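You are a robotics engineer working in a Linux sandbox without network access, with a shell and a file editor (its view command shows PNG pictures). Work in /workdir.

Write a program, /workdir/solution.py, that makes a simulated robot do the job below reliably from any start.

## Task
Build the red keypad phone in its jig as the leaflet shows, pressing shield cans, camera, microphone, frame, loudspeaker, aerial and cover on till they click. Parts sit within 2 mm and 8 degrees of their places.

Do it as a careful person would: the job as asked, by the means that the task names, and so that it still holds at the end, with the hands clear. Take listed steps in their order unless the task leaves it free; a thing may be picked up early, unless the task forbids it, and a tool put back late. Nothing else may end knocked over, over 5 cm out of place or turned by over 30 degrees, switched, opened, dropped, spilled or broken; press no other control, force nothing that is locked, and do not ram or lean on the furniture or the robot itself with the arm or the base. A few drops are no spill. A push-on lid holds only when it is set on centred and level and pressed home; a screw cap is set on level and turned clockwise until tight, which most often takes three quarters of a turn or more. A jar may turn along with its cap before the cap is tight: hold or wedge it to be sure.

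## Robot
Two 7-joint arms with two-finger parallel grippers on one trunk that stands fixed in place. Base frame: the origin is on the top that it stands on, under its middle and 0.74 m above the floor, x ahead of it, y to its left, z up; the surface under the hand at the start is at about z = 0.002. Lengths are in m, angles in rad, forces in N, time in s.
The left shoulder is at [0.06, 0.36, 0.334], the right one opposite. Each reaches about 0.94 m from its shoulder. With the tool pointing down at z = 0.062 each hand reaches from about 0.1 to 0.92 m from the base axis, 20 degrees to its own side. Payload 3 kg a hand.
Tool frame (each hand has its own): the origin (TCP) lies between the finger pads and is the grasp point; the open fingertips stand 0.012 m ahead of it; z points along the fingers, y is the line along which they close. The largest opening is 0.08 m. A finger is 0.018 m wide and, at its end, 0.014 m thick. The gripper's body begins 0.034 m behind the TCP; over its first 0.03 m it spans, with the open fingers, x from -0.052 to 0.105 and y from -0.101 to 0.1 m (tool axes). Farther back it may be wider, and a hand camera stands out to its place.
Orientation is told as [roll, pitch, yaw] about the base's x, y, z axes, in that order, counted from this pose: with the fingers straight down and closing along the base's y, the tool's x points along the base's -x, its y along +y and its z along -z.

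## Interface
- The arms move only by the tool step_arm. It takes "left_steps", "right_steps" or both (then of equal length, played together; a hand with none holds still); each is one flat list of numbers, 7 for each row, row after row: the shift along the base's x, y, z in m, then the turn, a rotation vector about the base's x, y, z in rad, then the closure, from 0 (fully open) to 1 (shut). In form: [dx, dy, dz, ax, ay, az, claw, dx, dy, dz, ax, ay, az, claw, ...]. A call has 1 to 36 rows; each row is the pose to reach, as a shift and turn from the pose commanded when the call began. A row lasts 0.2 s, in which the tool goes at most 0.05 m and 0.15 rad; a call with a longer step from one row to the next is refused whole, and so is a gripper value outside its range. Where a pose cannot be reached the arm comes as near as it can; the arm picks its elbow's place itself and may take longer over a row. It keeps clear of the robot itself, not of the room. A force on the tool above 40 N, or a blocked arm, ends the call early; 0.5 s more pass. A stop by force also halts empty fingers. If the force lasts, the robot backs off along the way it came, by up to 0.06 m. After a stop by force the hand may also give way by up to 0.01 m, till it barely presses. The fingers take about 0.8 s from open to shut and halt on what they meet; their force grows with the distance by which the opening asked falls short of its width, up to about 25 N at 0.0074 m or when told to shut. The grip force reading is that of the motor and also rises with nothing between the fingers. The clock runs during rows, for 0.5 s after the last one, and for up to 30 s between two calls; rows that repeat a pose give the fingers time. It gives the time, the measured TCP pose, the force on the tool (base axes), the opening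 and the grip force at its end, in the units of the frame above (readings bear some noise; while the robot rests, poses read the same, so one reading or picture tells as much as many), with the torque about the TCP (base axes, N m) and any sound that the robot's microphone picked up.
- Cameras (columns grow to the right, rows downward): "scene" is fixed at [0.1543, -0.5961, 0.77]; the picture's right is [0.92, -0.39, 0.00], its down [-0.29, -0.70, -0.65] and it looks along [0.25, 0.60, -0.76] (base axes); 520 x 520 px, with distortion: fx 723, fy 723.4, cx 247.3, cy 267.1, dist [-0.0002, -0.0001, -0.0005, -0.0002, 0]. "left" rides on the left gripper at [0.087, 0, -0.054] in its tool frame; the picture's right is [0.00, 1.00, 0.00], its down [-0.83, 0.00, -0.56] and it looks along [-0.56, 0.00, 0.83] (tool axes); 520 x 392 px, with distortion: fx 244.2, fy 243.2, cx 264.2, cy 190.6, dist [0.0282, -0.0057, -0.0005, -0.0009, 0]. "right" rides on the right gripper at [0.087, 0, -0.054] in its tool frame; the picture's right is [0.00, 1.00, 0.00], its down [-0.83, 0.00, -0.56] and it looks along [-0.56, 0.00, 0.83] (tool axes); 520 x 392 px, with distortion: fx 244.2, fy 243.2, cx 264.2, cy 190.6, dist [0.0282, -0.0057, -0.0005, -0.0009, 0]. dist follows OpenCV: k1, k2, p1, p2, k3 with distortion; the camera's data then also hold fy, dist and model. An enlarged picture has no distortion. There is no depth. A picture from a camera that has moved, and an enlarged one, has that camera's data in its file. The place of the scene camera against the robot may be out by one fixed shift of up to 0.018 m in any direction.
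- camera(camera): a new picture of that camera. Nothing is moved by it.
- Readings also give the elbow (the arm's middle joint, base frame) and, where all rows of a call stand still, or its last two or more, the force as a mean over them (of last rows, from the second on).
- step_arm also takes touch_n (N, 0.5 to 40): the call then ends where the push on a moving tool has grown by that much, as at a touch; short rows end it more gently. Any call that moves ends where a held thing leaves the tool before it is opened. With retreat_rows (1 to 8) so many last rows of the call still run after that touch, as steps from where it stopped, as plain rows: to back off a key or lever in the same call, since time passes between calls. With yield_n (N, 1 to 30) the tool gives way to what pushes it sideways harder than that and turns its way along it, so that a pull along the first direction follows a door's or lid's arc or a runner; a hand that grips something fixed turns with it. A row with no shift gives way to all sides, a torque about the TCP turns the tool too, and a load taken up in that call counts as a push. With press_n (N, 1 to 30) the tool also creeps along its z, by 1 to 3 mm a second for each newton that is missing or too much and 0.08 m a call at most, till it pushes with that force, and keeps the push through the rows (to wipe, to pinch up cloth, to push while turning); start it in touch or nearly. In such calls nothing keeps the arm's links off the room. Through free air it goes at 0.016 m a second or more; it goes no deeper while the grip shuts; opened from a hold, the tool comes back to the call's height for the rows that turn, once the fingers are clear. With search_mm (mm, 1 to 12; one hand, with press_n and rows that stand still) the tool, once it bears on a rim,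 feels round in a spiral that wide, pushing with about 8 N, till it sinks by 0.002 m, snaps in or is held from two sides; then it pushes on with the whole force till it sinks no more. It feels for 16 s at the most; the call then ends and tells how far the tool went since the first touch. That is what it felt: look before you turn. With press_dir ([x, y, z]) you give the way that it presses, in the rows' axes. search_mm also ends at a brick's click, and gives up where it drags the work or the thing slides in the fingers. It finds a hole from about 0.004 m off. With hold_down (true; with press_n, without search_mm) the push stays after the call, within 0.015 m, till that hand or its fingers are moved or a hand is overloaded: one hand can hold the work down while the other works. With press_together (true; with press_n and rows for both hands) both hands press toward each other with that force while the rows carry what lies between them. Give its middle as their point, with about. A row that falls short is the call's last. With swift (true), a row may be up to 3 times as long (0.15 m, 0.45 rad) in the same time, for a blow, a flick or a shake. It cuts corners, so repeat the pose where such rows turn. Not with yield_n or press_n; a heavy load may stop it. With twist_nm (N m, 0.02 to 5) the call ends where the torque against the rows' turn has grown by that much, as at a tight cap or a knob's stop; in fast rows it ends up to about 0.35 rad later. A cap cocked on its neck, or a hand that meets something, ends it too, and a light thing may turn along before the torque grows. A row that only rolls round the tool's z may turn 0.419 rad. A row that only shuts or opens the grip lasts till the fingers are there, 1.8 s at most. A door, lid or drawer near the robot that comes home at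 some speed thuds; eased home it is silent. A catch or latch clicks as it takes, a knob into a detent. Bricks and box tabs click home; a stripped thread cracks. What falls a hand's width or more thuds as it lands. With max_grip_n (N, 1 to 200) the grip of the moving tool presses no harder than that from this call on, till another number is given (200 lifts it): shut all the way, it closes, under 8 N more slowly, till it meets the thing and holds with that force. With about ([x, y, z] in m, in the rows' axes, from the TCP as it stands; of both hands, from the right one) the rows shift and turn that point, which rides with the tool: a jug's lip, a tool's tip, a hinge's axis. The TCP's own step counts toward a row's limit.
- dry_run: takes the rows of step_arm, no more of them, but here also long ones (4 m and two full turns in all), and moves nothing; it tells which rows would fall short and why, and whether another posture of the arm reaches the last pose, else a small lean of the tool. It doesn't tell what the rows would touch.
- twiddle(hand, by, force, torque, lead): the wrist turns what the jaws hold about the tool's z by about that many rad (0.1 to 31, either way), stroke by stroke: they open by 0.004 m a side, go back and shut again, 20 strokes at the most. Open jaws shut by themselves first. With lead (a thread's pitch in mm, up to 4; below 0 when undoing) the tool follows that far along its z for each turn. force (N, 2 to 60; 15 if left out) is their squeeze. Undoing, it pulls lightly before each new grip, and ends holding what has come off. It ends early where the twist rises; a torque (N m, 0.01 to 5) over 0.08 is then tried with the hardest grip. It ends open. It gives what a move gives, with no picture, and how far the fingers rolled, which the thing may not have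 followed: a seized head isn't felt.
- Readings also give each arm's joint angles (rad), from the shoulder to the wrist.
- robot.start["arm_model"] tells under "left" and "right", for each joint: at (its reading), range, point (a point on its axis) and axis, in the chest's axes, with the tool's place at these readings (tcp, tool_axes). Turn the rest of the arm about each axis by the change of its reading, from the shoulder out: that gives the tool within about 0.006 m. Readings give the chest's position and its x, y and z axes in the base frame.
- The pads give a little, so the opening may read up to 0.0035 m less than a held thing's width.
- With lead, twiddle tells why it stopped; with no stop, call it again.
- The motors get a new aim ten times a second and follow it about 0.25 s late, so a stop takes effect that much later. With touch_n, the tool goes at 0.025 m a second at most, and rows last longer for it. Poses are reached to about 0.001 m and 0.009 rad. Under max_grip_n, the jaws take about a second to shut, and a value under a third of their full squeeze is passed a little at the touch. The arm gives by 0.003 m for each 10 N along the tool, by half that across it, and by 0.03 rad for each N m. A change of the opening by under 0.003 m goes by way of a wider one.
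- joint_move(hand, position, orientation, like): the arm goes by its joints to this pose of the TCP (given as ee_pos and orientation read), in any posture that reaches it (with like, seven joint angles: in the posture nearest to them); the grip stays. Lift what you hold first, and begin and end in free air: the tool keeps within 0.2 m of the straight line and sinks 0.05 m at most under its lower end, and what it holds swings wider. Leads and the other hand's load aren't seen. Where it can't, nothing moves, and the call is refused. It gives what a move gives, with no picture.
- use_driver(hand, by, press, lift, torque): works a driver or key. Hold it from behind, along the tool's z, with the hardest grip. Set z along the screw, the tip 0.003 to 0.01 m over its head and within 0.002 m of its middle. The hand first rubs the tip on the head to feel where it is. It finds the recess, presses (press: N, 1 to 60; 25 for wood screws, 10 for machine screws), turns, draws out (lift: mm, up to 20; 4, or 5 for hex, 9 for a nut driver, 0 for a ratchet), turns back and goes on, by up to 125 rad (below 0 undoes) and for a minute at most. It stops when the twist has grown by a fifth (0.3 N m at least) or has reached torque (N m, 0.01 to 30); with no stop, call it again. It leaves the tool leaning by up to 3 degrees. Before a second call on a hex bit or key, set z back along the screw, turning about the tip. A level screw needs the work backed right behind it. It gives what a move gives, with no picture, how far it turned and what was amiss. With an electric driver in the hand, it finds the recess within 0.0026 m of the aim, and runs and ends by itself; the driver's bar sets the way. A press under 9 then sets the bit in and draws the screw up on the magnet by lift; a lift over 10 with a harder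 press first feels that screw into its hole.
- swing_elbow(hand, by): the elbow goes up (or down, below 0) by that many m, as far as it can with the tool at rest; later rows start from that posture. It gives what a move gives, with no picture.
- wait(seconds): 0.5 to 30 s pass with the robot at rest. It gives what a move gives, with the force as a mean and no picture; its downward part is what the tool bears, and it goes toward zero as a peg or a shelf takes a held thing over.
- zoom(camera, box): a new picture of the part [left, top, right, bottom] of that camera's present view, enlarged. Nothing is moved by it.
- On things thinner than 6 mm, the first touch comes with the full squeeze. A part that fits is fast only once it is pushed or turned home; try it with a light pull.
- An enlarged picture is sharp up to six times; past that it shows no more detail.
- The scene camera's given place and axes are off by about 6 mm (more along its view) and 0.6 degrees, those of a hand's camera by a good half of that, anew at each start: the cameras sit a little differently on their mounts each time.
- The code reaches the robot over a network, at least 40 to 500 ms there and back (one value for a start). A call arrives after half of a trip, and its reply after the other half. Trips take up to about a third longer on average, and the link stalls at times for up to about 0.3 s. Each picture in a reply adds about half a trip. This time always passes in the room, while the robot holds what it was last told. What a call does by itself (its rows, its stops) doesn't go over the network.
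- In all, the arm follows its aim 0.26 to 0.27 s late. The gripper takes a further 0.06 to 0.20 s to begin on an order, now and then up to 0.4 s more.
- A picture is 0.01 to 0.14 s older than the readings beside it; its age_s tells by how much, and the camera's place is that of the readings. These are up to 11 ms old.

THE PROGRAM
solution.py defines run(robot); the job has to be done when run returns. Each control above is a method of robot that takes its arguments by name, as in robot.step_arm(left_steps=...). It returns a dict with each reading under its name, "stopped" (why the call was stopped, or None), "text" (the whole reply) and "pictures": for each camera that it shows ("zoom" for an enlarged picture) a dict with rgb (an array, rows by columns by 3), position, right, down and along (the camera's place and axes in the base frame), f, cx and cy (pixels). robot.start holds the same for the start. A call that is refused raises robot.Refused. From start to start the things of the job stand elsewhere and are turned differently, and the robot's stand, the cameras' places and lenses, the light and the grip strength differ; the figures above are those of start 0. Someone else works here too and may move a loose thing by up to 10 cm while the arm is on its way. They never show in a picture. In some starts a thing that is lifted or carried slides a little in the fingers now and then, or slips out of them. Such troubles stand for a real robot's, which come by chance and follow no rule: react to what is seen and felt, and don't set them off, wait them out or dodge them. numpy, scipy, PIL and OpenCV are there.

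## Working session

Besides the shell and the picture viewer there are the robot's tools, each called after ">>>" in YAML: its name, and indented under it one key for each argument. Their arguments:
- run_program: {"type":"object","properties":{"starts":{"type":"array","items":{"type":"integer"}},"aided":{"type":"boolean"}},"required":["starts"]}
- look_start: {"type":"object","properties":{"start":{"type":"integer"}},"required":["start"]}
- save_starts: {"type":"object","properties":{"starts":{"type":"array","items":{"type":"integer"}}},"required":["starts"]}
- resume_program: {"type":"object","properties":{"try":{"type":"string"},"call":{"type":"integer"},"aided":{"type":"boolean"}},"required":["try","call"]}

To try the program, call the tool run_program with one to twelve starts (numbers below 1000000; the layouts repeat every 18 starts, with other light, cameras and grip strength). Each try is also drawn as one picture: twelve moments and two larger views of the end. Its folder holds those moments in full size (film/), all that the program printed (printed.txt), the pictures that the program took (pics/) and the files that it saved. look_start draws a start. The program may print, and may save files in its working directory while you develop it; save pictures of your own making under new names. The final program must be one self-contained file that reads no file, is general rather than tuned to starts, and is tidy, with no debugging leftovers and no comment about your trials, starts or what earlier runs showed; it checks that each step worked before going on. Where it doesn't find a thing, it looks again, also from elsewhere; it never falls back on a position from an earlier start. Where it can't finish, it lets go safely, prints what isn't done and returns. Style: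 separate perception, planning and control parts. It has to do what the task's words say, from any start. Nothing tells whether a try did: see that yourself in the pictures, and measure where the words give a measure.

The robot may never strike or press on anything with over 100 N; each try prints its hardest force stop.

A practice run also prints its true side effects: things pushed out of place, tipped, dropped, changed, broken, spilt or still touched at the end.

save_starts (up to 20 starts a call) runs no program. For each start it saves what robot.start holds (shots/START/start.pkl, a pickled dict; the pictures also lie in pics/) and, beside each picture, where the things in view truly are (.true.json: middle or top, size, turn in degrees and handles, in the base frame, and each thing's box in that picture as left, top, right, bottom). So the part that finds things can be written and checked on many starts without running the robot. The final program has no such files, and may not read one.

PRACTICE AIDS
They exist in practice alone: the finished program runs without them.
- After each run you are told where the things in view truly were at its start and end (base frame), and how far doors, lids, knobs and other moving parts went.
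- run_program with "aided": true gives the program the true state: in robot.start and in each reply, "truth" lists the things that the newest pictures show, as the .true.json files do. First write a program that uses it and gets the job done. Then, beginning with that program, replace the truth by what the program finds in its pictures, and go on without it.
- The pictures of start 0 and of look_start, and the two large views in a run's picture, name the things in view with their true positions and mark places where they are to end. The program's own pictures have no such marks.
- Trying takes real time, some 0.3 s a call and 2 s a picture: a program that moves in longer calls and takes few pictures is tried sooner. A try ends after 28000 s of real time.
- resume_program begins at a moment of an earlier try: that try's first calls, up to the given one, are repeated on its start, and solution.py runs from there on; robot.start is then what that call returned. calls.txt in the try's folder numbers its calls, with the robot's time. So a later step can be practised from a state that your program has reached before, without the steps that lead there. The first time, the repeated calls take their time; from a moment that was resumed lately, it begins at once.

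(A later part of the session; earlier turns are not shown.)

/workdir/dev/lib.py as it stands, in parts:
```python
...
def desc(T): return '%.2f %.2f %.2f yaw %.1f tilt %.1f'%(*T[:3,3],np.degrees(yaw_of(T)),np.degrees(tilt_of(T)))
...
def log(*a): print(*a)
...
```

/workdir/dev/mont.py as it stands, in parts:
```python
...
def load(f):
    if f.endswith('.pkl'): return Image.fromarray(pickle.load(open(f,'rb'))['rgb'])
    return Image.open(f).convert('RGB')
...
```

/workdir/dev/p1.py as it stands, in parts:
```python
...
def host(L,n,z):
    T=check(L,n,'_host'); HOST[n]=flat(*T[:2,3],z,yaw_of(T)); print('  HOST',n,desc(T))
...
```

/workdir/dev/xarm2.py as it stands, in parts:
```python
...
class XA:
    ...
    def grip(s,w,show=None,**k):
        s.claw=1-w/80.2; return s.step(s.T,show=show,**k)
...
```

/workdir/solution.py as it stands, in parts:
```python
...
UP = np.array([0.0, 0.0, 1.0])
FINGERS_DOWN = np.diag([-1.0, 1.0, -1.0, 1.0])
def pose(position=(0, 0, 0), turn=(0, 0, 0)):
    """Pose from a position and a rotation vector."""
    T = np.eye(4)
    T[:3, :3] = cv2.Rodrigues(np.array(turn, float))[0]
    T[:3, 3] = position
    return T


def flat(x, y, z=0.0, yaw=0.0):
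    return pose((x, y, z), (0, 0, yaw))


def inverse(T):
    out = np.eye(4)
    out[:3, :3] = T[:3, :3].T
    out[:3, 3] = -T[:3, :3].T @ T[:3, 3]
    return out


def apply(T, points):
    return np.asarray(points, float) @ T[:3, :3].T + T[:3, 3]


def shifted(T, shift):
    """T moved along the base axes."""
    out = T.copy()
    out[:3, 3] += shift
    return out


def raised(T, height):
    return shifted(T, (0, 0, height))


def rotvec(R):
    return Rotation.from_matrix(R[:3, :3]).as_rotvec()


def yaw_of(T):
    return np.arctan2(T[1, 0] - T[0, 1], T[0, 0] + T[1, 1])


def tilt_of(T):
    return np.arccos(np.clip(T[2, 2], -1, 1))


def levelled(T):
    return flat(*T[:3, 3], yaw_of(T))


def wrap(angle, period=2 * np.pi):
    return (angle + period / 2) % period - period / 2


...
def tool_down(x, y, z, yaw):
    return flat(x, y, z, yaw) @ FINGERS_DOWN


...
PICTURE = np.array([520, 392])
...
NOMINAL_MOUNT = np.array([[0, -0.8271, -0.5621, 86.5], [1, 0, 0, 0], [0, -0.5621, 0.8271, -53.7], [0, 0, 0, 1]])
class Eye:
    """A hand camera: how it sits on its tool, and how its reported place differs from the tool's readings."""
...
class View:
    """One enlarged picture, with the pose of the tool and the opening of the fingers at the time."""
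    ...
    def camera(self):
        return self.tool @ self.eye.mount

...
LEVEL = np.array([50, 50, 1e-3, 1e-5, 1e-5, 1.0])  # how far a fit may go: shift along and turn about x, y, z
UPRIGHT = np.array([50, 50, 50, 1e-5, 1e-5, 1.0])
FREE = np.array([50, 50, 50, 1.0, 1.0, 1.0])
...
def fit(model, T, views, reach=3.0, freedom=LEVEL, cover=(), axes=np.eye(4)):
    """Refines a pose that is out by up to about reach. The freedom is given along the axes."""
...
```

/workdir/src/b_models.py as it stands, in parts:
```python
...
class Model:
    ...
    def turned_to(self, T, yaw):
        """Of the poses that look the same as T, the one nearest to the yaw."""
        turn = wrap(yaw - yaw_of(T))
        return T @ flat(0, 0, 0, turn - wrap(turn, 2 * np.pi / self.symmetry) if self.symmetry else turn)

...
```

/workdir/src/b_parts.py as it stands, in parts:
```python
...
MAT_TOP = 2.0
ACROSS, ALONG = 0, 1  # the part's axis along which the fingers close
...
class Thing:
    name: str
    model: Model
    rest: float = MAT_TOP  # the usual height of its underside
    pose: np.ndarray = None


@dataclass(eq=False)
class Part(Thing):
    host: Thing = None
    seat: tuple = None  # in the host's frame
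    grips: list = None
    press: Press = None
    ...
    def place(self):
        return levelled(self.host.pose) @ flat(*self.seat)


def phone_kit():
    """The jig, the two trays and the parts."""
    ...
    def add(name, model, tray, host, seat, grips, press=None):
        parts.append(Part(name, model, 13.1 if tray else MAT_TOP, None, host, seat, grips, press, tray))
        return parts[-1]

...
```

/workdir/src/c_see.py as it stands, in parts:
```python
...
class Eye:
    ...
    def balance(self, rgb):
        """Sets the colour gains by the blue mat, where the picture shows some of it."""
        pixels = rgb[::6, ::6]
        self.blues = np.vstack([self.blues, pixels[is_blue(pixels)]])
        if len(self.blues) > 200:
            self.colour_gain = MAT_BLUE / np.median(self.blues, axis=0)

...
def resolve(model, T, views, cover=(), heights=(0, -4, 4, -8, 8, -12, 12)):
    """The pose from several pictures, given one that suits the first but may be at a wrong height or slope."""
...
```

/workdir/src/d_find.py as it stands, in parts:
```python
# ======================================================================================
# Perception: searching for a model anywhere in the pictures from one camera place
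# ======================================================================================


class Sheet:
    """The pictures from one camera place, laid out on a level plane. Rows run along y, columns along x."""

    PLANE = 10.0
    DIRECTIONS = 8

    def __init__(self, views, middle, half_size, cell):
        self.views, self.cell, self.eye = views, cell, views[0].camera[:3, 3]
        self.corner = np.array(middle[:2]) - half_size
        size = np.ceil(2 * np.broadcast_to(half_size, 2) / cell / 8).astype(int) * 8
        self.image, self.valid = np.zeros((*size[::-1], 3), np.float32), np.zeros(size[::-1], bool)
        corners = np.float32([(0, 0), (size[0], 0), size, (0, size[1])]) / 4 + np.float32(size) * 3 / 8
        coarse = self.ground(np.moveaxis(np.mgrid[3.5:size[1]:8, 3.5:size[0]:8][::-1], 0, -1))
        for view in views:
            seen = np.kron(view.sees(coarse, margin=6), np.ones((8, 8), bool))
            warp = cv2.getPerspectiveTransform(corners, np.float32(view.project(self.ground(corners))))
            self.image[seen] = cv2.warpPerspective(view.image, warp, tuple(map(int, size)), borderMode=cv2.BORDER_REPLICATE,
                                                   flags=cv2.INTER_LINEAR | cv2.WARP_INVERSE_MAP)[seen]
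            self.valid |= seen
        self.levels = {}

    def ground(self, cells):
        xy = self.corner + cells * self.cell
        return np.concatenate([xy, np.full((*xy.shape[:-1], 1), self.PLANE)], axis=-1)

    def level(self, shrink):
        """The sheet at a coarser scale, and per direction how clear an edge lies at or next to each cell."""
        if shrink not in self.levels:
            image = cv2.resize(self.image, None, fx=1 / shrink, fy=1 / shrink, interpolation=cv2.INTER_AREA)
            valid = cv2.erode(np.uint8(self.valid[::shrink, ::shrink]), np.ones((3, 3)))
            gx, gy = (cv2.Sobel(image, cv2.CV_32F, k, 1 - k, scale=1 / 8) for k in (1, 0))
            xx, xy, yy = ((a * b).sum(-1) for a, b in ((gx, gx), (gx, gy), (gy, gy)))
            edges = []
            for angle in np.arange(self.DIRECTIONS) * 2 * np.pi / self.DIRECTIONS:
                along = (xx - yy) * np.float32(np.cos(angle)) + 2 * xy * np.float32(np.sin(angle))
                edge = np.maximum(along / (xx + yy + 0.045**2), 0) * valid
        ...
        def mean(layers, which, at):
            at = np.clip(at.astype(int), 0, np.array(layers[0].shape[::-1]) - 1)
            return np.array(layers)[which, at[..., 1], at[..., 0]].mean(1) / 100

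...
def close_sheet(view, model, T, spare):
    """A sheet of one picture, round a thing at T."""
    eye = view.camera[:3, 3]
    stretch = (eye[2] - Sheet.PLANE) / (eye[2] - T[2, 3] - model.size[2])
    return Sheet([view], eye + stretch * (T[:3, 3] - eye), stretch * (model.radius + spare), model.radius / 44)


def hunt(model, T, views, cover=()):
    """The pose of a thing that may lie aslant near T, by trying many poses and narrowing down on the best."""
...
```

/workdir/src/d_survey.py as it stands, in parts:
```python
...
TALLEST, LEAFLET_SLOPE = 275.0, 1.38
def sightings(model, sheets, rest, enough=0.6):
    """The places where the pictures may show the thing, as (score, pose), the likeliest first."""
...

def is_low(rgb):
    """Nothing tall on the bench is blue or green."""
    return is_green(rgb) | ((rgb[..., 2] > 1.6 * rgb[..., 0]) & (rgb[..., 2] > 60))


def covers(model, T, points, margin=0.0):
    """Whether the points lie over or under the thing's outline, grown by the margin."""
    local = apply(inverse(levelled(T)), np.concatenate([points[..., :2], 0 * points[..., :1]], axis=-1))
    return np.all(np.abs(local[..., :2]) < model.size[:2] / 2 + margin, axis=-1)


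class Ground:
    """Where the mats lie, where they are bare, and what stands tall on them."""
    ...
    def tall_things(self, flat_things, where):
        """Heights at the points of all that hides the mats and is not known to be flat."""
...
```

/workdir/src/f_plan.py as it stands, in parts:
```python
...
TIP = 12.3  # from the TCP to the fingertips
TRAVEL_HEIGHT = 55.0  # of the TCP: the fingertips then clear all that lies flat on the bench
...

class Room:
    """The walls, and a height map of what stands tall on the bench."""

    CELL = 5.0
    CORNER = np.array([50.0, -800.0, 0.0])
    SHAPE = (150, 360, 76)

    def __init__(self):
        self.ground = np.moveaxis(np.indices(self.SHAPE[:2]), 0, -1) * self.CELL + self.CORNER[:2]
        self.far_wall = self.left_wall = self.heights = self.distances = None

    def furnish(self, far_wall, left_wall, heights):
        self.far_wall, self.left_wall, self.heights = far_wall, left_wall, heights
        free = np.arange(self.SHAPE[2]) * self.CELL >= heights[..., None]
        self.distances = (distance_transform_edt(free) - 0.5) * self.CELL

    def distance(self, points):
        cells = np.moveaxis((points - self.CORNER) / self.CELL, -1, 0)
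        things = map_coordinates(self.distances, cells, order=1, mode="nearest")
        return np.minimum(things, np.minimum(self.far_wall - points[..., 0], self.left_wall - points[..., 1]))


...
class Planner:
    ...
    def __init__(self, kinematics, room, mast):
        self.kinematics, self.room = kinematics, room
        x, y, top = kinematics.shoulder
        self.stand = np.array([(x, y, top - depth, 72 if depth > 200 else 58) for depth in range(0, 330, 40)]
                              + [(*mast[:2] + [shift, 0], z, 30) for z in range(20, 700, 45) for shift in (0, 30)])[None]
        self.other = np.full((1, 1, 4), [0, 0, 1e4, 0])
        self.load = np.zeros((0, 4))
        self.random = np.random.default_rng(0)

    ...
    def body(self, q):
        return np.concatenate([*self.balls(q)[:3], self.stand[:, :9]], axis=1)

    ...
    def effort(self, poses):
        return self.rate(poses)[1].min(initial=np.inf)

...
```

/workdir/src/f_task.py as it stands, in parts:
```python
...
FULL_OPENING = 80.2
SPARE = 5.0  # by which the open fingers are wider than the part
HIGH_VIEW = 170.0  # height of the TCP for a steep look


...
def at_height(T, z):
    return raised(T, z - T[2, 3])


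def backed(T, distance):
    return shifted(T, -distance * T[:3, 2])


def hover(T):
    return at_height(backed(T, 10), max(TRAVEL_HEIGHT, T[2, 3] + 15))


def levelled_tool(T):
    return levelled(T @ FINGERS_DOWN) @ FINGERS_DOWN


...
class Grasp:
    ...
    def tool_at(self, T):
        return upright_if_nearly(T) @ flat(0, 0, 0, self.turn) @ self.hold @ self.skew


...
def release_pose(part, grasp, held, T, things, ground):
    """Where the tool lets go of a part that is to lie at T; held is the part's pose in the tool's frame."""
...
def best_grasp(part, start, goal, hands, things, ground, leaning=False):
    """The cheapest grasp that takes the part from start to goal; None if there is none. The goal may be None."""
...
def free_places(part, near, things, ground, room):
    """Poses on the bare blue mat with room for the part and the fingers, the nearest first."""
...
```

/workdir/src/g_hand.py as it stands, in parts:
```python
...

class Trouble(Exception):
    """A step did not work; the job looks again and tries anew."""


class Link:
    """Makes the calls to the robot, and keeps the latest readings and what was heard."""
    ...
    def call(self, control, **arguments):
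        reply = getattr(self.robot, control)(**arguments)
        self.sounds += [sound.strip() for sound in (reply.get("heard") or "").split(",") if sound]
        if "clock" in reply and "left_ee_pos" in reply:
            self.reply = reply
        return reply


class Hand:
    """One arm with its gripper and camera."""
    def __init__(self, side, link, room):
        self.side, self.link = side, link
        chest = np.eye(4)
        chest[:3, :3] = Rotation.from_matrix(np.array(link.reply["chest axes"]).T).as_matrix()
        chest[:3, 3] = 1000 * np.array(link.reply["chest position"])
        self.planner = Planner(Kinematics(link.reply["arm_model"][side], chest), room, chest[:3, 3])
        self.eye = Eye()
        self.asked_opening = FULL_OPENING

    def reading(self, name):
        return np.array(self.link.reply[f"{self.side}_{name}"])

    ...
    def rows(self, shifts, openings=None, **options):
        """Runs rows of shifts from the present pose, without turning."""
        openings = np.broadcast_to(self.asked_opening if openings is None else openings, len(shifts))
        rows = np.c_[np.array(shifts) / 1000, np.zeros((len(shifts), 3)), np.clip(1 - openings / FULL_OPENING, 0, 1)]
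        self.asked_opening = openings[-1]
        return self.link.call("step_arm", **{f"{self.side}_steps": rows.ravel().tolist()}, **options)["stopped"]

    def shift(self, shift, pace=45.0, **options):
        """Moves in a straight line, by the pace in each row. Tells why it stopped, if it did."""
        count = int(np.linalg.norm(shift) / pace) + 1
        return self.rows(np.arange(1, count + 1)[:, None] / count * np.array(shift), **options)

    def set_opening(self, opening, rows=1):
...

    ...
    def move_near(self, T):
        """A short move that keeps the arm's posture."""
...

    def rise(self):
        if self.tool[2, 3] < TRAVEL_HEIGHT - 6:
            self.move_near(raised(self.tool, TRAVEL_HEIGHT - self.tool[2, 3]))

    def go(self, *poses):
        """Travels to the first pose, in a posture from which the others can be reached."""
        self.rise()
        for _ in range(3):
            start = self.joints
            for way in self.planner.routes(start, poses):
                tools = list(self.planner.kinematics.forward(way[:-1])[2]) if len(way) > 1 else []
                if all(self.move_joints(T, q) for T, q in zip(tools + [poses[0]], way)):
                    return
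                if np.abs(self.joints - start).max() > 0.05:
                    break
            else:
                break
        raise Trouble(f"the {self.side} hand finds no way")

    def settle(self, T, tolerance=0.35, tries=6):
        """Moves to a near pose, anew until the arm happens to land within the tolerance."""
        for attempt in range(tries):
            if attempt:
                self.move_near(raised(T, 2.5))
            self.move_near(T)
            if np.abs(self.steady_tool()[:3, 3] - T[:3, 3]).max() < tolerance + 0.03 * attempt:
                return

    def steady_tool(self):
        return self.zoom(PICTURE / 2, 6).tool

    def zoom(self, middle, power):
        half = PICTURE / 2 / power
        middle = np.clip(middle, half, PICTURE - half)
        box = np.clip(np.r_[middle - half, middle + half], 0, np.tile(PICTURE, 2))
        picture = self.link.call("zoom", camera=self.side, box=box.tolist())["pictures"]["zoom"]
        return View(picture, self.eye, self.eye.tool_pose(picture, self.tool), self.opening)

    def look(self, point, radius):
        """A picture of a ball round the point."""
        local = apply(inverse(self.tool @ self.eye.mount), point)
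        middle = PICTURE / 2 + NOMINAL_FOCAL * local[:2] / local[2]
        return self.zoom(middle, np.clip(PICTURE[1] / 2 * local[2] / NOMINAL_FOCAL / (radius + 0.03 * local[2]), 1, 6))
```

```bash
cd /workdir; python - <<'E'
s=open('src/b_parts.py').read()
s=s.replace('''    pose: np.ndarray = None

''','''    pose: np.ndarray = None
    leads: list = field(default_factory=list)  # further places where it may be

    @property
    def place(self):
        return self.pose

''')
s=s.replace('''        return levelled(self.host.pose) @ flat(*self.seat)''','''        """Where it belongs."""
        fitted = isinstance(self.host, Part) and self.host.fitted
        return levelled(self.host.pose if fitted else self.host.place) @ flat(*self.seat)''')
s=s.replace('Part(name, model, 13.1 if tray else MAT_TOP, None, host,','Part(name, model, 13.1 if tray else MAT_TOP, None, [], host,')
open('src/b_parts.py','w').write(s)
s=open('src/d_survey.py').read()
s+='''

class Bench:
    """What is known of the things on the bench."""

    def __init__(self):
        self.jig, self.trays, self.parts = phone_kit()
        self.ground = None
        self.stands = []  # the pedestals that the parts have left

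    def loose(self):
        return [part for part in self.parts if not part.fitted]

    def things(self, but=()):
        known = [thing for thing in [self.jig, *self.trays, *self.parts] if thing.pose is not None]
        return [(thing.model, thing.pose) for thing in known if thing not in but] + self.stands

    def neighbours(self, part, T):
        """The other parts that may hide some of this one at T."""
        return [(other.model, other.pose) for other in self.parts if other is not part and other.pose is not None
                and np.linalg.norm(other.pose[:2, 3] - T[:2, 3]) < other.model.radius + part.model.radius + 8]

    def find_jig(self, sheets):
        leads = sightings(self.jig.model, sheets, MAT_TOP)
        if leads and leads[0][0] > 0.4:
            self.jig.pose = self.jig.model.turned_to(leads[0][1], -np.pi / 2)
        return self.jig.pose is not None

    def find_part(self, part, sheets, least):
        """Takes the best sighting that is at least this good. Of poses that look alike, it keeps the part's own."""
        leads = [T for score, T in sightings(part.model, sheets, part.rest) if score > least]
        if leads:
            yaw = -np.pi / 2 if part.pose is None else yaw_of(part.pose)
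            part.leads = [T for i, T in enumerate(leads) if all(apart(T, before) > 12 for before in leads[:i])][:4]
            part.leads = [part.model.turned_to(T, yaw) for T in part.leads]
            part.pose = part.leads.pop(0)
        return bool(leads)

    def find_trays(self, sheets):
        for tray in self.trays:
            own = [part.pose[:3, 3] for part in self.loose() if part.tray is tray and part.pose is not None]
            leads = [(score * covers(tray.model, T, np.reshape(own, (-1, 3)), -8).sum(), T)
                     for score, T in sightings(tray.model, sheets, MAT_TOP, enough=1.0)]
            score, T = max(leads, key=lambda lead: lead[0], default=(0, None))
            if score > 0.2 * max(len(own), 1):
                tray.pose = tray.model.turned_to(T, -np.pi / 2)

    def take_stock(self, sheets):
        for part in self.parts:
            self.find_part(part, sheets, 0.25)
        self.find_trays(sheets)
        for part in self.parts:
            if part.pose is not None and part.tray and part.tray.pose is not None:
                part.pose = part.model.turned_to(part.pose, yaw_of(part.tray.pose))

    def blocker(self, part):
        """A loose part that lies on this one or on the jig."""
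        for other in self.loose():
            if other is not part and other.pose is not None and other.model.radius < 40:
                rim = other.model.rim(other.pose)
                on_part = other.model.radius < part.model.radius and covers(part.model, part.pose, rim, 3).any()
                if on_part or covers(self.jig.model, self.jig.pose, rim, -1).any():
                    return other
        return None

    def measure_hosts(self, views):
        """Fits the parts that carry others anew: they shift a little under each press."""
        for part in self.parts:
            if part.fitted and any(other.host is part for other in self.loose()):
                result = fit(part.model, part.pose, views, 1.0, UPRIGHT, self.neighbours(part, part.pose))
                log("   host", part.name, desc(inverse(part.pose) @ result.pose), "sup %.2f vis %.2f" % (result.support, result.visible), "z %.2f" % result.pose[2, 3])
                if result.support > 0.5 and result.visible > 0.08:
                    part.pose = result.pose
            elif part.fitted:
                part.pose = part.place


def misfit(part):
    """How far the part's outline lies from its place: sideways, and upward."""
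    T = part.model.turned_to(part.pose, yaw_of(part.place))
    off = part.model.rim(T) - part.model.rim(part.place)
    return np.linalg.norm(off.mean(0)[:2]) + part.model.radius * abs(wrap(yaw_of(T) - yaw_of(part.place))) / 2, off[:, 2].max()


'''
s=s.replace('''def is_low(''','''def apart(A, B):
    return np.linalg.norm(A[:2, 3] - B[:2, 3])


def is_low(''')
open('src/d_survey.py','w').write(s)

s=open('src/f_task.py').read()
s=s.replace('HIGH_VIEW = 170.0  # height of the TCP for a steep look\n','')
s+='''# ======================================================================================
# Planning: where to look from, and where to wait
# ======================================================================================

STATION_HEIGHT = 340.0
STATIONS = [(130, -30), (130, 250), (-70, 250), (-70, -310), (130, -310), (-70, -30)]  # from the jig's middle


def camera_at(position, yaw, pitch=0.0):
    T = flat(0, 0, 0, yaw) @ pose(turn=(0, pitch, 0)) @ FINGERS_DOWN
    return shifted(T, position - apply(T, NOMINAL_MOUNT[:3, 3]))


def cheapest(options):
    """Of (cost, hand, tool pose) options, the hand and pose that are best once the arm's effort is added."""
    best, bound = None, np.inf
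    for cost, hand, T in sorted(options, key=lambda option: option[0]):
        if cost < bound:
            cost += hand.planner.effort([T])
            if cost < bound:
                best, bound = (hand, T), cost
    return best


def station(hands, x, y):
    """A hand and its pose for a wide look down on the spot."""
    options = []
    for hand, dx, yaw in itertools.product(hands, (0, 30, -40), (0, -0.45, 0.45)):
        T = camera_at(np.array([x + dx, y, STATION_HEIGHT]), yaw, 0.42)
        far = np.linalg.norm(T[:2, 3] - hand.planner.kinematics.shoulder[:2])
        options.append((abs(dx) / 30 + 2 * abs(yaw) + min(hand.reluctance, 1) + far / 300, hand, T))
    return cheapest(options)


def vantage(hand, point, yaw, height, slant):
    """A pose from which the camera sees the point from about this height and angle to the vertical."""
    options = []
    for turn, lower, tip in itertools.product((0, -0.5, 0.5, -1, 1, -1.6, 1.6, np.pi), (0, 0.2), (0, -0.2, 0.25)):
        back = np.array([np.cos(yaw + turn), np.sin(yaw + turn), 0]) * np.tan(slant + tip)
        T = camera_at(point + height * (1 - lower) * (UP - back), yaw + turn)
        if T[2, 3] > TRAVEL_HEIGHT - 1:
            options.append((2 * abs(turn) + 8 * lower + 8 * abs(tip), hand, T))
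    best = cheapest(options)
    return best and best[1]


def calibration_poses(hand, jig):
    """Near and far looks at the jig from many sides."""
    towards = jig.pose[:3, 3] - hand.planner.kinematics.shoulder
    poses = []
    for i, turn in enumerate(np.linspace(-2.4, 2.4, 9)):
        yaw = np.arctan2(towards[1], towards[0]) + turn
        for height, slant in [(215, 0.15), (125, 0.55)][::1 if i % 2 else -1]:
            back = np.array([np.cos(yaw), np.sin(yaw), 0]) * np.tan(slant)
            T = camera_at(jig.pose[:3, 3] + height * (UP - back), yaw)
            if hand.planner.effort([T]) < 9:
                poses.append(T)
                break
    return poses


def parking_pose(hand):
    x, y, _ = hand.planner.kinematics.shoulder
    options = [(-2 * angle, hand, tool_down(x + 320 * np.cos(angle), y + np.sign(y) * 320 * np.sin(angle), 430,
                                           np.sign(y) * angle)) for angle in np.radians([60, 45, 30, 15, 0, -15])]
    best = cheapest(options)
    return best and best[1]


'''
open('src/f_task.py','w').write(s)

s=open('src/g_hand.py').read()
s=s.replace('''        self.asked_opening = FULL_OPENING
''','''        self.asked_opening = FULL_OPENING
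        self.reluctance = 0.0  # to use this hand rather than the other
''')
s=s.replace('''        if self.tool[2, 3] < TRAVEL_HEIGHT - 6:
            self.move_near(raised(self.tool, TRAVEL_HEIGHT - self.tool[2, 3]))''','''        if self.tool[2, 3] < TRAVEL_HEIGHT - 6:
            self.move_near(at_height(self.tool, TRAVEL_HEIGHT))''')
s=s.replace('''        self.rise()
        for _ in range(3):''','''        if np.abs(poses[0] - self.tool)[:3, :3].max() < 0.1 and np.linalg.norm(poses[0][:3, 3] - self.tool[:3, 3]) < 2:
            return
        self.rise()
        for _ in range(3):''')
s=s.replace('''            self.move_near(T)
            if np.abs(self.steady_tool()[:3, 3] - T[:3, 3]).max() < tolerance + 0.03 * attempt:
                return
''','''            self.move_near(T)
            if self.push > BLOCKED:
                raise Trouble(f"the {self.side} hand meets something")
            within = tolerance + 0.03 * attempt
            if np.abs(self.tool - T)[:3, 3].max() < within + 0.2 and np.abs(self.steady_tool() - T)[:3, 3].max() < within:
                return
''')
s=s.replace('''    def zoom(self, middle, power):''','''    def holds(self, width, squeeze):
        return width - squeeze + 0.7 < self.opening < width + 2.5 and self.reading("grasp_force") > 1.5

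    def press(self, most):
        """Presses down in small steps until a click is heard or the force is reached. Tells whether it clicked."""
        heard = len(self.link.sounds)
        self.link.call("wait", seconds=0.5)
        idle = self.push
        for _ in range(20):
            self.rows([(0, 0, -0.45), (0, 0, -0.9), (0, 0, -0.9), (0, 0, -0.9)])
            log("    press z %.2f F %.1f" % (self.tool[2, 3] - TIP, self.push - idle), self.link.sounds[heard:])
            if "snap" in self.link.sounds[heard:] or self.push - idle > most - 2:
                break
        return "snap" in self.link.sounds[heard:]

    def zoom(self, middle, power):''')
s=s.replace('''        return View(picture, self.eye, self.eye.tool_pose''','''        if power == 1:
            self.eye.balance(picture["rgb"])
        return View(picture, self.eye, self.eye.tool_pose''')
s=s.replace("/ (radius + 0.03 * local[2]), 1, 6))","/ (radius + 0.03 * local[2]), 1.05, 6))")
s=s.replace('''class Trouble(''','''BLOCKED = 6.0  # newtons against the fingers where they should be free


class Trouble(''',1).replace('\n\n\nBLOCKED','\n\nBLOCKED')
s+='''
    def overview(self):
        """The whole picture, and four enlarged ones that cover the bench below."""
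        return self.zoom(PICTURE / 2, 1), [self.zoom(np.array(middle), 2.6)
                                           for middle in itertools.product((166, 358), (76, 218))]


class Arms:
    """Both hands. One works while the other waits out of the way."""

    def __init__(self, link, room):
        self.hands = [Hand(side, link, room) for side in ("left", "right")]
        self.unfit = []

    def other(self, hand):
        return self.hands[hand is self.hands[0]]

    def free(self):
        """The hands, for planning as if each had the bench to itself."""
        for hand in self.hands:
            hand.planner.other = NOBODY
        return self.hands

    def park(self, hand):
        other = self.other(hand)
        hand.planner.other = other.planner.body(other.joints)
        T = parking_pose(hand)
        if T is not None and np.linalg.norm(T[:3, 3] - hand.tool[:3, 3]) > 20:
            hand.go(T)

    def use(self, hand):
        other = self.other(hand)
        if hand.reluctance or not other.reluctance:
            self.park(other)
        hand.planner.other = other.planner.body(other.joints)
        hand.reluctance, other.reluctance = 0.0, 1.5 + 20 * (other in self.unfit)
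        return hand


'''
open('src/g_hand.py','w').write(s)
s=open('src/f_plan.py').read()
s=s.replace("self.other = np.full((1, 1, 4), [0, 0, 1e4, 0])","self.other = NOBODY").replace("\n\n\nclass Room:","\nNOBODY = np.array([[[0, 0, 1e4, 0]]])\n\n\nclass Room:")
open('src/f_plan.py','w').write(s)
E
cat > src/h_job.py <<'E'
# ======================================================================================
# The job
# ======================================================================================

WALLS = (425.0, 525.0)  # the far and the left wall are no nearer than this to the jig's middle
LEAFLET = 170.0  # nor is the leaflet's foot
CLICK_RISE = 1.5  # a part lies this much higher before it has clicked


class Builder:
    def __init__(self, robot):
        self.link, self.room, self.bench = Link(robot), Room(), Bench()
        self.arms = Arms(self.link, self.room)

    # ---------------------------------------------------------------- looking round

    def assume_room(self, far_wall, left_wall, leaflet):
        slope = LEAFLET_SLOPE * (self.room.ground[..., 0] - leaflet)
        self.room.furnish(far_wall, left_wall, np.clip(slope, 0, TALLEST))

    def overview(self, x, y):
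        """A wide picture and a function that makes the sheet of the enlarged ones; None where no hand gets there."""
        choice = station(self.arms.free(), x, y)
        if choice is None:
            return None
        hand = self.arms.use(choice[0])
        hand.set_opening(FULL_OPENING)
        hand.go(choice[1])
        return hand.overview()

    @staticmethod
    def sheet(tiles):
        return Sheet(tiles, tiles[0].camera[:3, 3] + [10, 0, 0], np.array([220, 300]), 0.55)

    def survey(self):
        """Finds the jig, looks at the whole bench, calibrates the cameras, and finds all that lies there."""
        left, right = (hand.tool[1, 3] for hand in self.arms.hands)
        for hand in self.arms.hands:
            hand.shift((min(0, 400 - hand.tool[0, 3]), 0, 380 - hand.tool[2, 3]))
        self.assume_room(690, max(left + 150, 530), 430)
        looks = []
        for aside in (50, -200, 250, 50):
            look = self.overview(250, (left + right) / 2 + aside)
            looks += [look] if look else []
            if look and self.bench.find_jig([self.sheet(look[1])]):
                break
        else:
            raise Trouble("the jig is not to be seen")
        x, y = self.bench.jig.pose[:2, 3]
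        self.assume_room(x + WALLS[0], y + WALLS[1], x + LEAFLET)
        looks += filter(None, [self.overview(x + dx, y + dy) for dx, dy in STATIONS[:-1]])
        for hand in sorted(self.arms.hands, key=lambda hand: hand.reluctance):
            self.calibrate(hand)
        self.bench.take_stock([self.sheet(tiles) for _, tiles in looks])
        self.bench.ground = Ground([wide for wide, _ in looks])
        heights = self.bench.ground.tall_things(self.bench.things(), self.room.ground)
        self.room.furnish(x + WALLS[0], y + WALLS[1], heights)

    def calibrate(self, hand):
        jig = self.bench.jig
        self.arms.free()
        poses, views = calibration_poses(hand, jig), []
        for T in poses if len(poses) > 2 else []:
            self.arms.use(hand).go(T)
            if not len(hand.eye.blues):
                hand.zoom(PICTURE / 2, 1)
            views.append(hand.look(jig.pose[:3, 3] + 10 * UP, 75))
        result = calibrate(jig.model, jig.pose, views) if views else None
        log("calibrated", hand.side, len(views), result and (desc(result.pose), "sup %.2f" % result.support), (inverse(NOMINAL_MOUNT) @ hand.eye.mount)[:3, 3], 1000 * rotvec(inverse(NOMINAL_MOUNT) @ hand.eye.mount), "%.4f" % hand.eye.focal_gain, np.std(hand.eye.differences or [[0]], axis=0)[:3])
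        keep("calibration_" + hand.side, views, jig=jig.pose)
        if result and result.support > 0.5:
            jig.pose = result.pose
        else:
            self.arms.unfit.append(hand)
            hand.reluctance += 20

    def search(self, part):
        """Looks for a part that is not where it was thought to be: near there first, then everywhere."""
        middle = self.bench.jig.pose[:2, 3]
        near = middle if part.pose is None else part.pose[:2, 3]
        sheets = []
        for spot in sorted(middle + np.array(STATIONS), key=lambda spot: np.linalg.norm(spot - near)):
            look = self.overview(*spot)
            if look:
                sheets.insert(0, self.sheet(look[1]))
                if self.bench.find_part(part, sheets[:1], 0.5):
                    return
        if not self.bench.find_part(part, sheets, 0.2):
            raise Trouble(f"the {part.name} is not to be seen")

    # ---------------------------------------------------------------- measuring

    def look_down(self, hand, point, yaw):
        T = vantage(hand, point, yaw, 205, 0.17)
        if T is None:
            raise Trouble(f"the {hand.side} hand cannot look there")
        hand.go(T)

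    @staticmethod
    def look_at(hand, part, T, spare=3.0):
        return hand.look(apply(T, (0, 0, part.model.size[2] / 2)), min(1.1 * part.model.radius + spare, 70 + spare))

    def pin_down(self, part, grasp):
        """Measures a loose part from two sides. Returns the pictures; None if it lies elsewhere."""
        hand, model, thought = grasp.hand, part.model, part.pose
        hand.set_opening(FULL_OPENING)
        self.look_down(hand, thought[:3, 3], yaw_of(grasp.tool_at(thought) @ FINGERS_DOWN))
        views = [self.look_at(hand, part, thought, 14)]
        leads = sightings(model, [close_sheet(views[0], model, thought, 16)], thought[2, 3])
        log("   steep", ["%.2f" % score for score, _ in leads], leads and desc(inverse(thought) @ leads[0][1]))
        if leads and leads[0][0] > 0.12:
            T = model.turned_to(leads[0][1], yaw_of(thought))
            tool = levelled_tool(grasp.tool_at(T)) if tilt_of(thought) < 0.05 and grasp.opening > 80 else grasp.tool_at(thought)
            side_view = vantage(hand, T[:3, 3], yaw_of(tool @ FINGERS_DOWN), 115, 0.7)
            if side_view is None:
                raise Trouble(f"the {hand.side} hand cannot look at the {part.name}")
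            hand.go(side_view)
            views.append(self.look_at(hand, part, T, 10))
            result = measure(model, T, views, self.bench.neighbours(part, T))
            log("   found", desc(result.pose), "sup %.2f like %.2f" % (result.support, result.likeness))
            keep("found_" + part.name, views, T=T, result=result.pose)
            if result.score > 0.4:
                part.pose = model.turned_to(result.pose, yaw_of(thought))
                return views
        else:
            keep("missing_" + part.name, views, T=thought)
        if part.leads:
            part.pose = part.leads.pop(0)
        else:
            self.search(part)
        return None

    def inspect(self, hand, part, with_hosts):
        """Measures a part that has been let go at its place."""
        near, wide = [], []
        hand.rise()
        hand.set_opening(FULL_OPENING)
        for steep in (False, True):
            if steep:
                self.look_down(hand, part.place[:3, 3], hand.yaw)
            near.append(self.look_at(hand, part, part.place, 6))
            if with_hosts:
                wide.append(hand.look(raised(self.bench.jig.pose, 20)[:3, 3], 62) if part.model.radius < 60 else near[-1])
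        part.pose = None
        if with_hosts:
            self.bench.measure_hosts(wide)
        result = measure(part.model, part.place, near[::-1], self.bench.neighbours(part, part.place))
        part.pose = result.pose
        off = inverse(part.place) @ part.model.turned_to(part.pose, yaw_of(part.place))
        log("   RESULT", part.name, off[:3, 3], np.degrees(rotvec(off)), "misfit %.2f %.2f" % misfit(part), "sup %.2f like %.2f" % (result.support, result.likeness))
        keep("set_" + part.name, near + wide, place=part.place, result=result.pose, cover=[(p.name, p.pose) for p in self.bench.parts if p.fitted])
        if result.score < 0.3:
            part.pose = part.place
            raise Trouble(f"the {part.name} is not seen at its place")
        return wide

    def in_hand(self, hand, part, held):
        """The part's pose in the tool's frame."""
        view = self.look_at(hand, part, hand.tool @ held)
        result = measure_held(part.model, view, held)
        log("   held", (inverse(held) @ result.pose)[:3, 3], np.degrees(rotvec(inverse(held) @ result.pose)), "sup %.2f" % result.support, "w %.2f" % hand.opening)
        keep("held_" + part.name, [view], held=held, result=result.pose)
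        return result.pose

    # ---------------------------------------------------------------- handling

    def pick(self, part, grasp, views):
        """Grips and lifts the part; returns its pose in the tool's frame."""
        hand, tool = grasp.hand, grasp.tool_at(part.pose)
        part.failed_grasps.append(tool)
        hand.go(hover(tool), tool)
        hand.set_opening(grasp.opening)
        hand.move_near(backed(tool, 8))
        hand.settle(tool, 0.35 if part.model.radius < 60 or part.model.patches[0].z < 2 else 0.6)
        view = self.look_at(hand, part, part.pose)
        cover = self.bench.neighbours(part, part.pose)
        last = fit(part.model, part.pose, [view], 1.5, LEVEL, cover, part.pose)
        log("   before grip", (inverse(part.pose) @ last.pose)[:3, 3], "sup %.2f" % last.support, "F %.1f" % hand.push)
        if last.support < 0.4 or apart(last.pose, part.pose) > 1.6:
            keep("moved_" + part.name, views + [view], T=part.pose)
            raise Trouble(f"the {part.name} has moved")
        lying = fit(part.model, part.pose, views + [view], 0.7, FREE, cover).pose
        held = inverse(grasp.hold) if grasp.opening > 80 else inverse(view.tool) @ lying @ flat(0, 0, 0, grasp.turn)
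        hand.set_opening(max(grasp.width - grasp.grip.squeeze, 4.3), rows=8)
        hand.move_near(backed(hand.tool, 10))
        if not hand.holds(grasp.width, min(grasp.grip.squeeze, grasp.width - 4.3)):
            raise Trouble(f"the {part.name} is not in the fingers")
        part.failed_grasps.pop()
        if part.tray and lying[2, 3] > 10 and not covers(self.bench.jig.model, self.bench.jig.pose, lying[:3, 3]):
            self.bench.stands.append((part.model, at_height(levelled(lying), 13.3 - part.model.size[2])))
        return held

    def lay(self, part, grasp, held, goal):
        """Carries the part to the goal and lets it go."""
        hand, things = grasp.hand, self.bench.things(but=[part])

        def release():
            return release_pose(part, grasp, held, goal, things, self.bench.ground)

        try:
            hand.rise()
            held = self.in_hand(hand, part, held)
            hand.go(hover(release()), release())
            hand.move_near(raised(release(), 5))
            held = self.in_hand(hand, part, held)
            hand.settle(release(), 0.33)
            log("   release at", (inverse(goal) @ release() @ held)[:3, 3], "F %.1f" % hand.push)
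        finally:
            part.pose = hand.tool @ held @ flat(0, 0, 0, -grasp.turn)
        hand.set_opening(grasp.width + SPARE - 1)
        hand.move_near(raised(hand.tool, 12))

    def plan(self, part, goal, leaning=False):
        return best_grasp(part, part.pose, goal, self.arms.free(), self.bench.things(but=[part]), self.bench.ground, leaning)

    def plan_aside(self, part):
        """A grasp and a free place on the mat from which the part can be fitted."""
        things, ground, tried = self.bench.things(but=[part]), self.bench.ground, []
        if self.plan(part, None, leaning=True):
            for goal in free_places(part, part.place, self.bench.things(), ground, self.room):
                if len(tried) > 24:
                    break
                if all(apart(goal, T) > 50 or abs(wrap(yaw_of(goal) - yaw_of(T))) > 1 for T in tried):
                    tried.append(goal)
                    onward = best_grasp(part, goal, part.place, self.arms.free(), things, ground)
                    grasp = onward and self.plan(part, goal, leaning=True)
                    if grasp:
                        return grasp, goal
        return None, None

    def move(self, part, aside=False):
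        """Takes the part to its place, or else to the mat. Returns the hand if it has gone to its place."""
        views = None
        for _ in range(8):
            if part.pose is None:
                self.search(part)
            grasp, goal = None if aside else self.plan(part, part.place), part.place
            direct = grasp is not None
            if not direct:
                grasp, goal = self.plan_aside(part)
            log("  plan", part.name, desc(part.pose), "direct" if direct else "aside", grasp and (grasp.hand.side, grasp.grip.axis, "cost %.1f open %.0f turn %.0f" % (grasp.cost, grasp.opening, np.degrees(grasp.turn)), desc(grasp.hold @ grasp.skew @ FINGERS_DOWN)))
            if views and not grasp:
                raise Trouble(f"there is no way to grip the {part.name}")
            if views and grasp.hand.eye is views[0].eye:
                self.arms.use(grasp.hand)
                self.lay(part, grasp, self.pick(part, grasp, views), goal)
                return grasp.hand if direct else None
            views = self.pin_down(part, *self.onlooker(part, grasp))
        raise Trouble(f"the {part.name} cannot be pinned down")

    def onlooker(self, part, grasp):
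        """The hand that is to measure the part, and its yaw."""
        if grasp:
            return self.arms.use(grasp.hand), yaw_of(grasp.tool_at(part.pose) @ FINGERS_DOWN)
        options = [(hand.reluctance, hand, vantage(hand, part.pose[:3, 3], 0.0, 115, 0.7)) for hand in self.arms.free()]
        choice = cheapest([option for option in options if option[2] is not None])
        if choice is None:
            raise Trouble(f"the {part.name} is out of reach")
        return self.arms.use(choice[0]), yaw_of(choice[1] @ FINGERS_DOWN)

    def press(self, part):
        """Presses the part home with the shut fingers. Tells whether it clicked."""
        spot = raised(part.place, CLICK_RISE) @ pose(part.press.spot)
        yaw = np.pi / 2 if part.press.axis == ACROSS else 0
        hand, T = cheapest([(hand.reluctance + abs(wrap(yaw_of(spot) + yaw + flip - hand.yaw)) / 3, hand,
                             spot @ tool_down(0, 0, TIP + 1.2, yaw + flip))
                            for hand in self.arms.free() for flip in (0, np.pi)])
        self.arms.use(hand).go(hover(T), T)
        hand.set_opening(0)
        hand.move_near(T)
        clicked = hand.press(part.press.force)
        hand.shift((0, 0, 8), pace=4)
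        return hand, clicked

    def install(self, part):
        """One try at getting the part into its place. True once it is there."""
        if part.pose is None:
            self.search(part)
        blocker = self.bench.blocker(part)
        if blocker:
            self.move(blocker, aside=True)
            return False
        heard = len(self.link.sounds)
        hand = self.move(part)
        if hand is None:
            return False
        self.inspect(hand, part, with_hosts=not part.press)
        sideways, up = misfit(part)
        if sideways > 1.2 or up > 1.3 + CLICK_RISE * bool(part.press):
            raise Trouble(f"the {part.name} has not gone into its place")
        if part.press:
            clicked = "snap" in self.link.sounds[heard:]
            if not clicked:
                hand, clicked = self.press(part)
            self.inspect(hand, part, with_hosts=True)
            if not clicked:
                raise Trouble(f"the {part.name} has not clicked")
        part.fitted = True
        if part.model.radius > 60:
            part.pose = levelled(part.pose)
        return True

    def let_go(self):
        for hand in self.arms.hands:
            if hand.tool[2, 3] < TRAVEL_HEIGHT - 6:
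                hand.set_opening(min(hand.opening + 4, FULL_OPENING))
                hand.rise()

    def build(self):
        self.survey()
        for part in self.bench.parts:
            log("==", part.name, "clock", self.link.reply["clock"])
            for _ in range(6):
                try:
                    if self.install(part):
                        break
                except Trouble as trouble:
                    print(trouble)
                    self.let_go()
            else:
                return


def run(robot):
    builder = Builder(robot)
    try:
        builder.build()
    except Trouble as trouble:
        print(trouble)
    builder.let_go()
    for hand in builder.arms.hands:
        builder.arms.park(hand)
    missing = [part.name for part in builder.bench.loose()]
    print("Not fitted: " + ", ".join(missing) if missing else "The phone is built.")
    log("sounds", builder.link.sounds, "clock", builder.link.reply["clock"])
E
python - <<'E'
s=open('/workdir/src/h_job.py').read()
s=s.replace('''    def pin_down(self, part, grasp):''','''    def pin_down(self, part, hand, yaw):''').replace('''        hand, model, thought = grasp.hand, part.model, part.pose
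''','''        model, thought = part.model, part.pose
''').replace("self.look_down(hand, thought[:3, 3], yaw_of(grasp.tool_at(thought) @ FINGERS_DOWN))","self.look_down(hand, thought[:3, 3], yaw)")
s=s.replace('''            tool = levelled_tool(grasp.tool_at(T)) if tilt_of(thought) < 0.05 and grasp.opening > 80 else grasp.tool_at(thought)
            side_view = vantage(hand, T[:3, 3], yaw_of(tool @ FINGERS_DOWN), 115, 0.7)''','''            side_view = vantage(hand, T[:3, 3], yaw, 115, 0.7)''')
open('/workdir/src/h_job.py','w').write(s)
s=open('/workdir/src/d_find.py').read()
s+='''def measure(model, T, views, cover=()):
    """The pose of a thing near T from two pictures, the steeper one first."""
    result = resolve(model, T, views, cover)
    if model.symmetry == 1 and model.radius < 20:
        turned = fit(model, result.pose @ flat(0, 0, 0, np.pi), views, 0.7, FREE, cover)
        result = max(result, turned, key=lambda f: f.support)
    if result.support < 0.65:
        result = max(result, hunt(model, T, views, cover), key=lambda f: f.score)
    return result


def measure_held(model, view, held):
    """Fits a part in the fingers, in the tool's frame. As they close it may ride up, but hardly across."""
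    freedom = np.array([0.2, 1, 3, 0.1, 0.1, 0.3]) if model.radius < 25 else np.array([3, 3, 3, 0.05, 0.05, 0.1])
    fits = []
    for rise, reach in ((0, 1.5), (-1.5, 1.5), (1.5, 1.5), (0, 4)):
        fits.append(fit(model, view.tool @ pose((0, 0, rise)) @ held, [view], reach, freedom, axes=view.tool))
        if fits[-1].support > 0.7:
            break
    best = max(fits, key=lambda f: f.support)
    return replace(best, pose=inverse(view.tool) @ best.pose)


'''
open('/workdir/src/d_find.py','w').write(s)
E
cat >> dev/devlog.py <<'E'
_kept=[0]
def keep(name,views,**data):
    _kept[0]+=1
    vs=[dict(jpg=cv2.imencode('.jpg',np.uint8(np.clip(np.exp(v.image)-19.5,0,255)),[1,97])[1],f=v.focal,cx=v.centre[0],cy=v.centre[1],tool=v.tool,opening=v.opening,mount=v.eye.mount,gain=v.eye.focal_gain) for v in views]
    pickle.dump(dict(views=vs,**data),open('%03d_%s.pkl'%(_kept[0],name.replace(' ','_')),'wb'))
E
cat >> dev/lib.py <<'E'
def keep(*a,**k): pass
def kept(f):
    d=pickle.load(open(f,'rb')); vs=[]
    for v in d['views']:
        e=Eye(); e.mount=v['mount']; e.focal_gain=v['gain']; vs.append(View(dict(v,rgb=cv2.imdecode(v['jpg'],1)),e,v['tool'],v['opening']))
    d['views']=vs; return d
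E
dev/build.sh && echo ok
```

```text
ok
```

>>> run_program:
  starts: [0]
  aided: true

```text
start 0: the program crashed; ended at 336 s after 339 calls; force stops 0; side effects: kp display is still touched; picture: runs/028_start0/film.png
truly, at the start (base frame, m): front shell middle [0.536, 0.316, 0.006], turned -115.0 degrees; keypad middle [0.234, 0.167, 0.015], turned -111.0 degrees; display middle [0.267, 0.24, 0.015], turned -118.0 degrees; earpiece middle [0.33, -0.062, 0.015], turned -91.0 degrees; circuit board middle [0.3, 0.315, 0.015], turned -112.0 degrees; vibration motor middle [0.282, -0.153, 0.015], turned -91.0 degrees; earphone jack middle [0.281, -0.197, 0.016], turned -91.0 degrees; torch module middle [0.236, -0.058, 0.016], turned -91.0 degrees; sim card middle [0.233, -0.184, 0.013], turned -91.0 degrees; phone battery middle [0.421, -0.309, 0.006], turned 176.0 degrees; large shield can middle [0.353, -0.278, 0.003], turned -134.0 degrees; small shield can middle [0.328, -0.156, 0.012], turned -91.0 degrees; phone camera middle [0.327, -0.198, 0.016], turned -91.0 degrees; microphone middle [0.284, -0.057, 0.014], turned -91.0 degrees; inner frame middle [0.44, 0.156, 0.005], turned -2.0 degrees; round loudspeaker middle [0.283, -0.103, 0.016], turned -91.0 degrees
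truly, at the end (base frame, m): front shell middle [0.315, 0.02, 0.016], turned -90.0 degrees; keypad middle [0.234, 0.167, 0.015], turned -111.0 degrees; display middle [0.267, 0.242, 0.043], turned -119.0 degrees; earpiece middle [0.37, 0.02, 0.015], turned -89.0 degrees; circuit board middle [0.3, 0.315, 0.015], turned -112.0 degrees; torch module middle [0.236, -0.058, 0.016], turned -91.0 degrees; microphone middle [0.284, -0.057, 0.014], turned -91.0 degrees; inner frame middle [0.439, 0.155, 0.005], turned -4.0 degrees; ribbed parts mat middle [0.267, 0.24, 0.008], turned -114.0 degrees; small parts mat middle [0.283, -0.127, 0.008], turned -91.0 degrees; microscope head middle [0.315, -0.735, 0.054], turned -6.0 degrees; gooseneck light middle [0.275, -0.454, 0.048], turned -90.0 degrees; microscope base middle [0.345, -0.595, 0.019], turned -90.0 degrees; pillar middle [0.395, -0.445, 0.086], turned -90.0 degrees; gooseneck light middle [0.335, -0.454, 0.048], turned -90.0 degrees
splay 266.60 240.46 42.78 yaw -118.7 tilt 0.0 direct ('left', 1, 'cost 7.2 open 64 turn 0', '0.00 0.00 13.00 yaw 0.0 tilt 0.0')
   steep ['0.04', '0.04'] 2.02 38.41 -0.25 yaw -0.1 tilt 0.0
  plan display 266.71 240.49 13.10 yaw -118.6 tilt 0.0 direct ('left', 1, 'cost 7.2 open 64 turn 0', '0.00 0.00 13.00 yaw 0.0 tilt 0.0')
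   steep ['0.80', '0.12', '0.06'] -0.21 0.45 0.00 yaw 0.0 tilt 0.0
   found 267.26 240.63 14.27 yaw -118.5 tilt 0.1 sup 0.90 like 0.97
  plan display 267.26 240.63 14.27 yaw -118.5 tilt 0.1 direct ('left', 1, 'cost 7.2 open 64 turn 0', '0.00 0.00 13.00 yaw 0.0 tilt 0.0')
   before grip [ 0.33 -0.1  -0.  ] sup 0.85 F 0.7
   held [ 0.4   0.44 -0.16] [ 0.5   0.29 -0.06] sup 0.77 w 58.40
refused it found no way there; nothing moved
refused it found no way there; nothing moved
refused it found no way there; nothing moved
refused it found no way there; nothing moved
the left hand finds no way
  plan display 266.84 240.71 42.06 yaw -118.6 tilt 0.2 direct ('left', 1, 'cost 7.1 open 64 turn 0', '0.00 0.00 13.00 yaw 0.0 tilt 0.0')
   steep ['0.05', '0.05'] 0.41 35.35 -0.42 yaw 179.5 tilt 0.2
  plan display 267.16 240.72 13.10 yaw -118.5 tilt 0.0 direct ('left', 1, 'cost 7.2 open 64 turn 0', '0.00 0.00 13.00 yaw 0.0 tilt 0.0')
   steep ['0.79', '0.12', '0.07'] -0.38 -0.04 0.00 yaw 0.0 tilt 0.0
   found 266.88 240.44 13.61 yaw -118.7 tilt 0.2 sup 0.77 like 0.96
  plan display 266.88 240.44 13.61 yaw -118.7 tilt 0.2 direct ('left', 1, 'cost 7.2 open 64 turn 0', '0.00 0.00 13.00 yaw 0.0 tilt 0.0')
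   before grip [ 0.15 -0.15  0.  ] sup 0.85 F -0.9
   held [-0.12 -0.09  0.22] [0.59 0.43 0.05] sup 0.76 w 58.60
refused it found no way there; nothing moved
refused it found no way there; nothing moved
refused it found no way there; nothing moved
refused it found no way there; nothing moved
the left hand finds no way
refused it found no way there; nothing moved
refused it found no way there; nothing moved
Traceback (most recent call last):
  File "solution.py", line 2073, in run
    builder.arms.park(hand)
    ~~~~~~~~~~~~~~~~~^^^^^^
  File "solution.py", line 1732, in park
    hand.go(T)
    ~~~~~~~^^^
  File "solution.py", line 1658, in go
    raise Trouble(f"the {self.side} hand finds no way")
<run_path>.Trouble: the left hand finds no way
```

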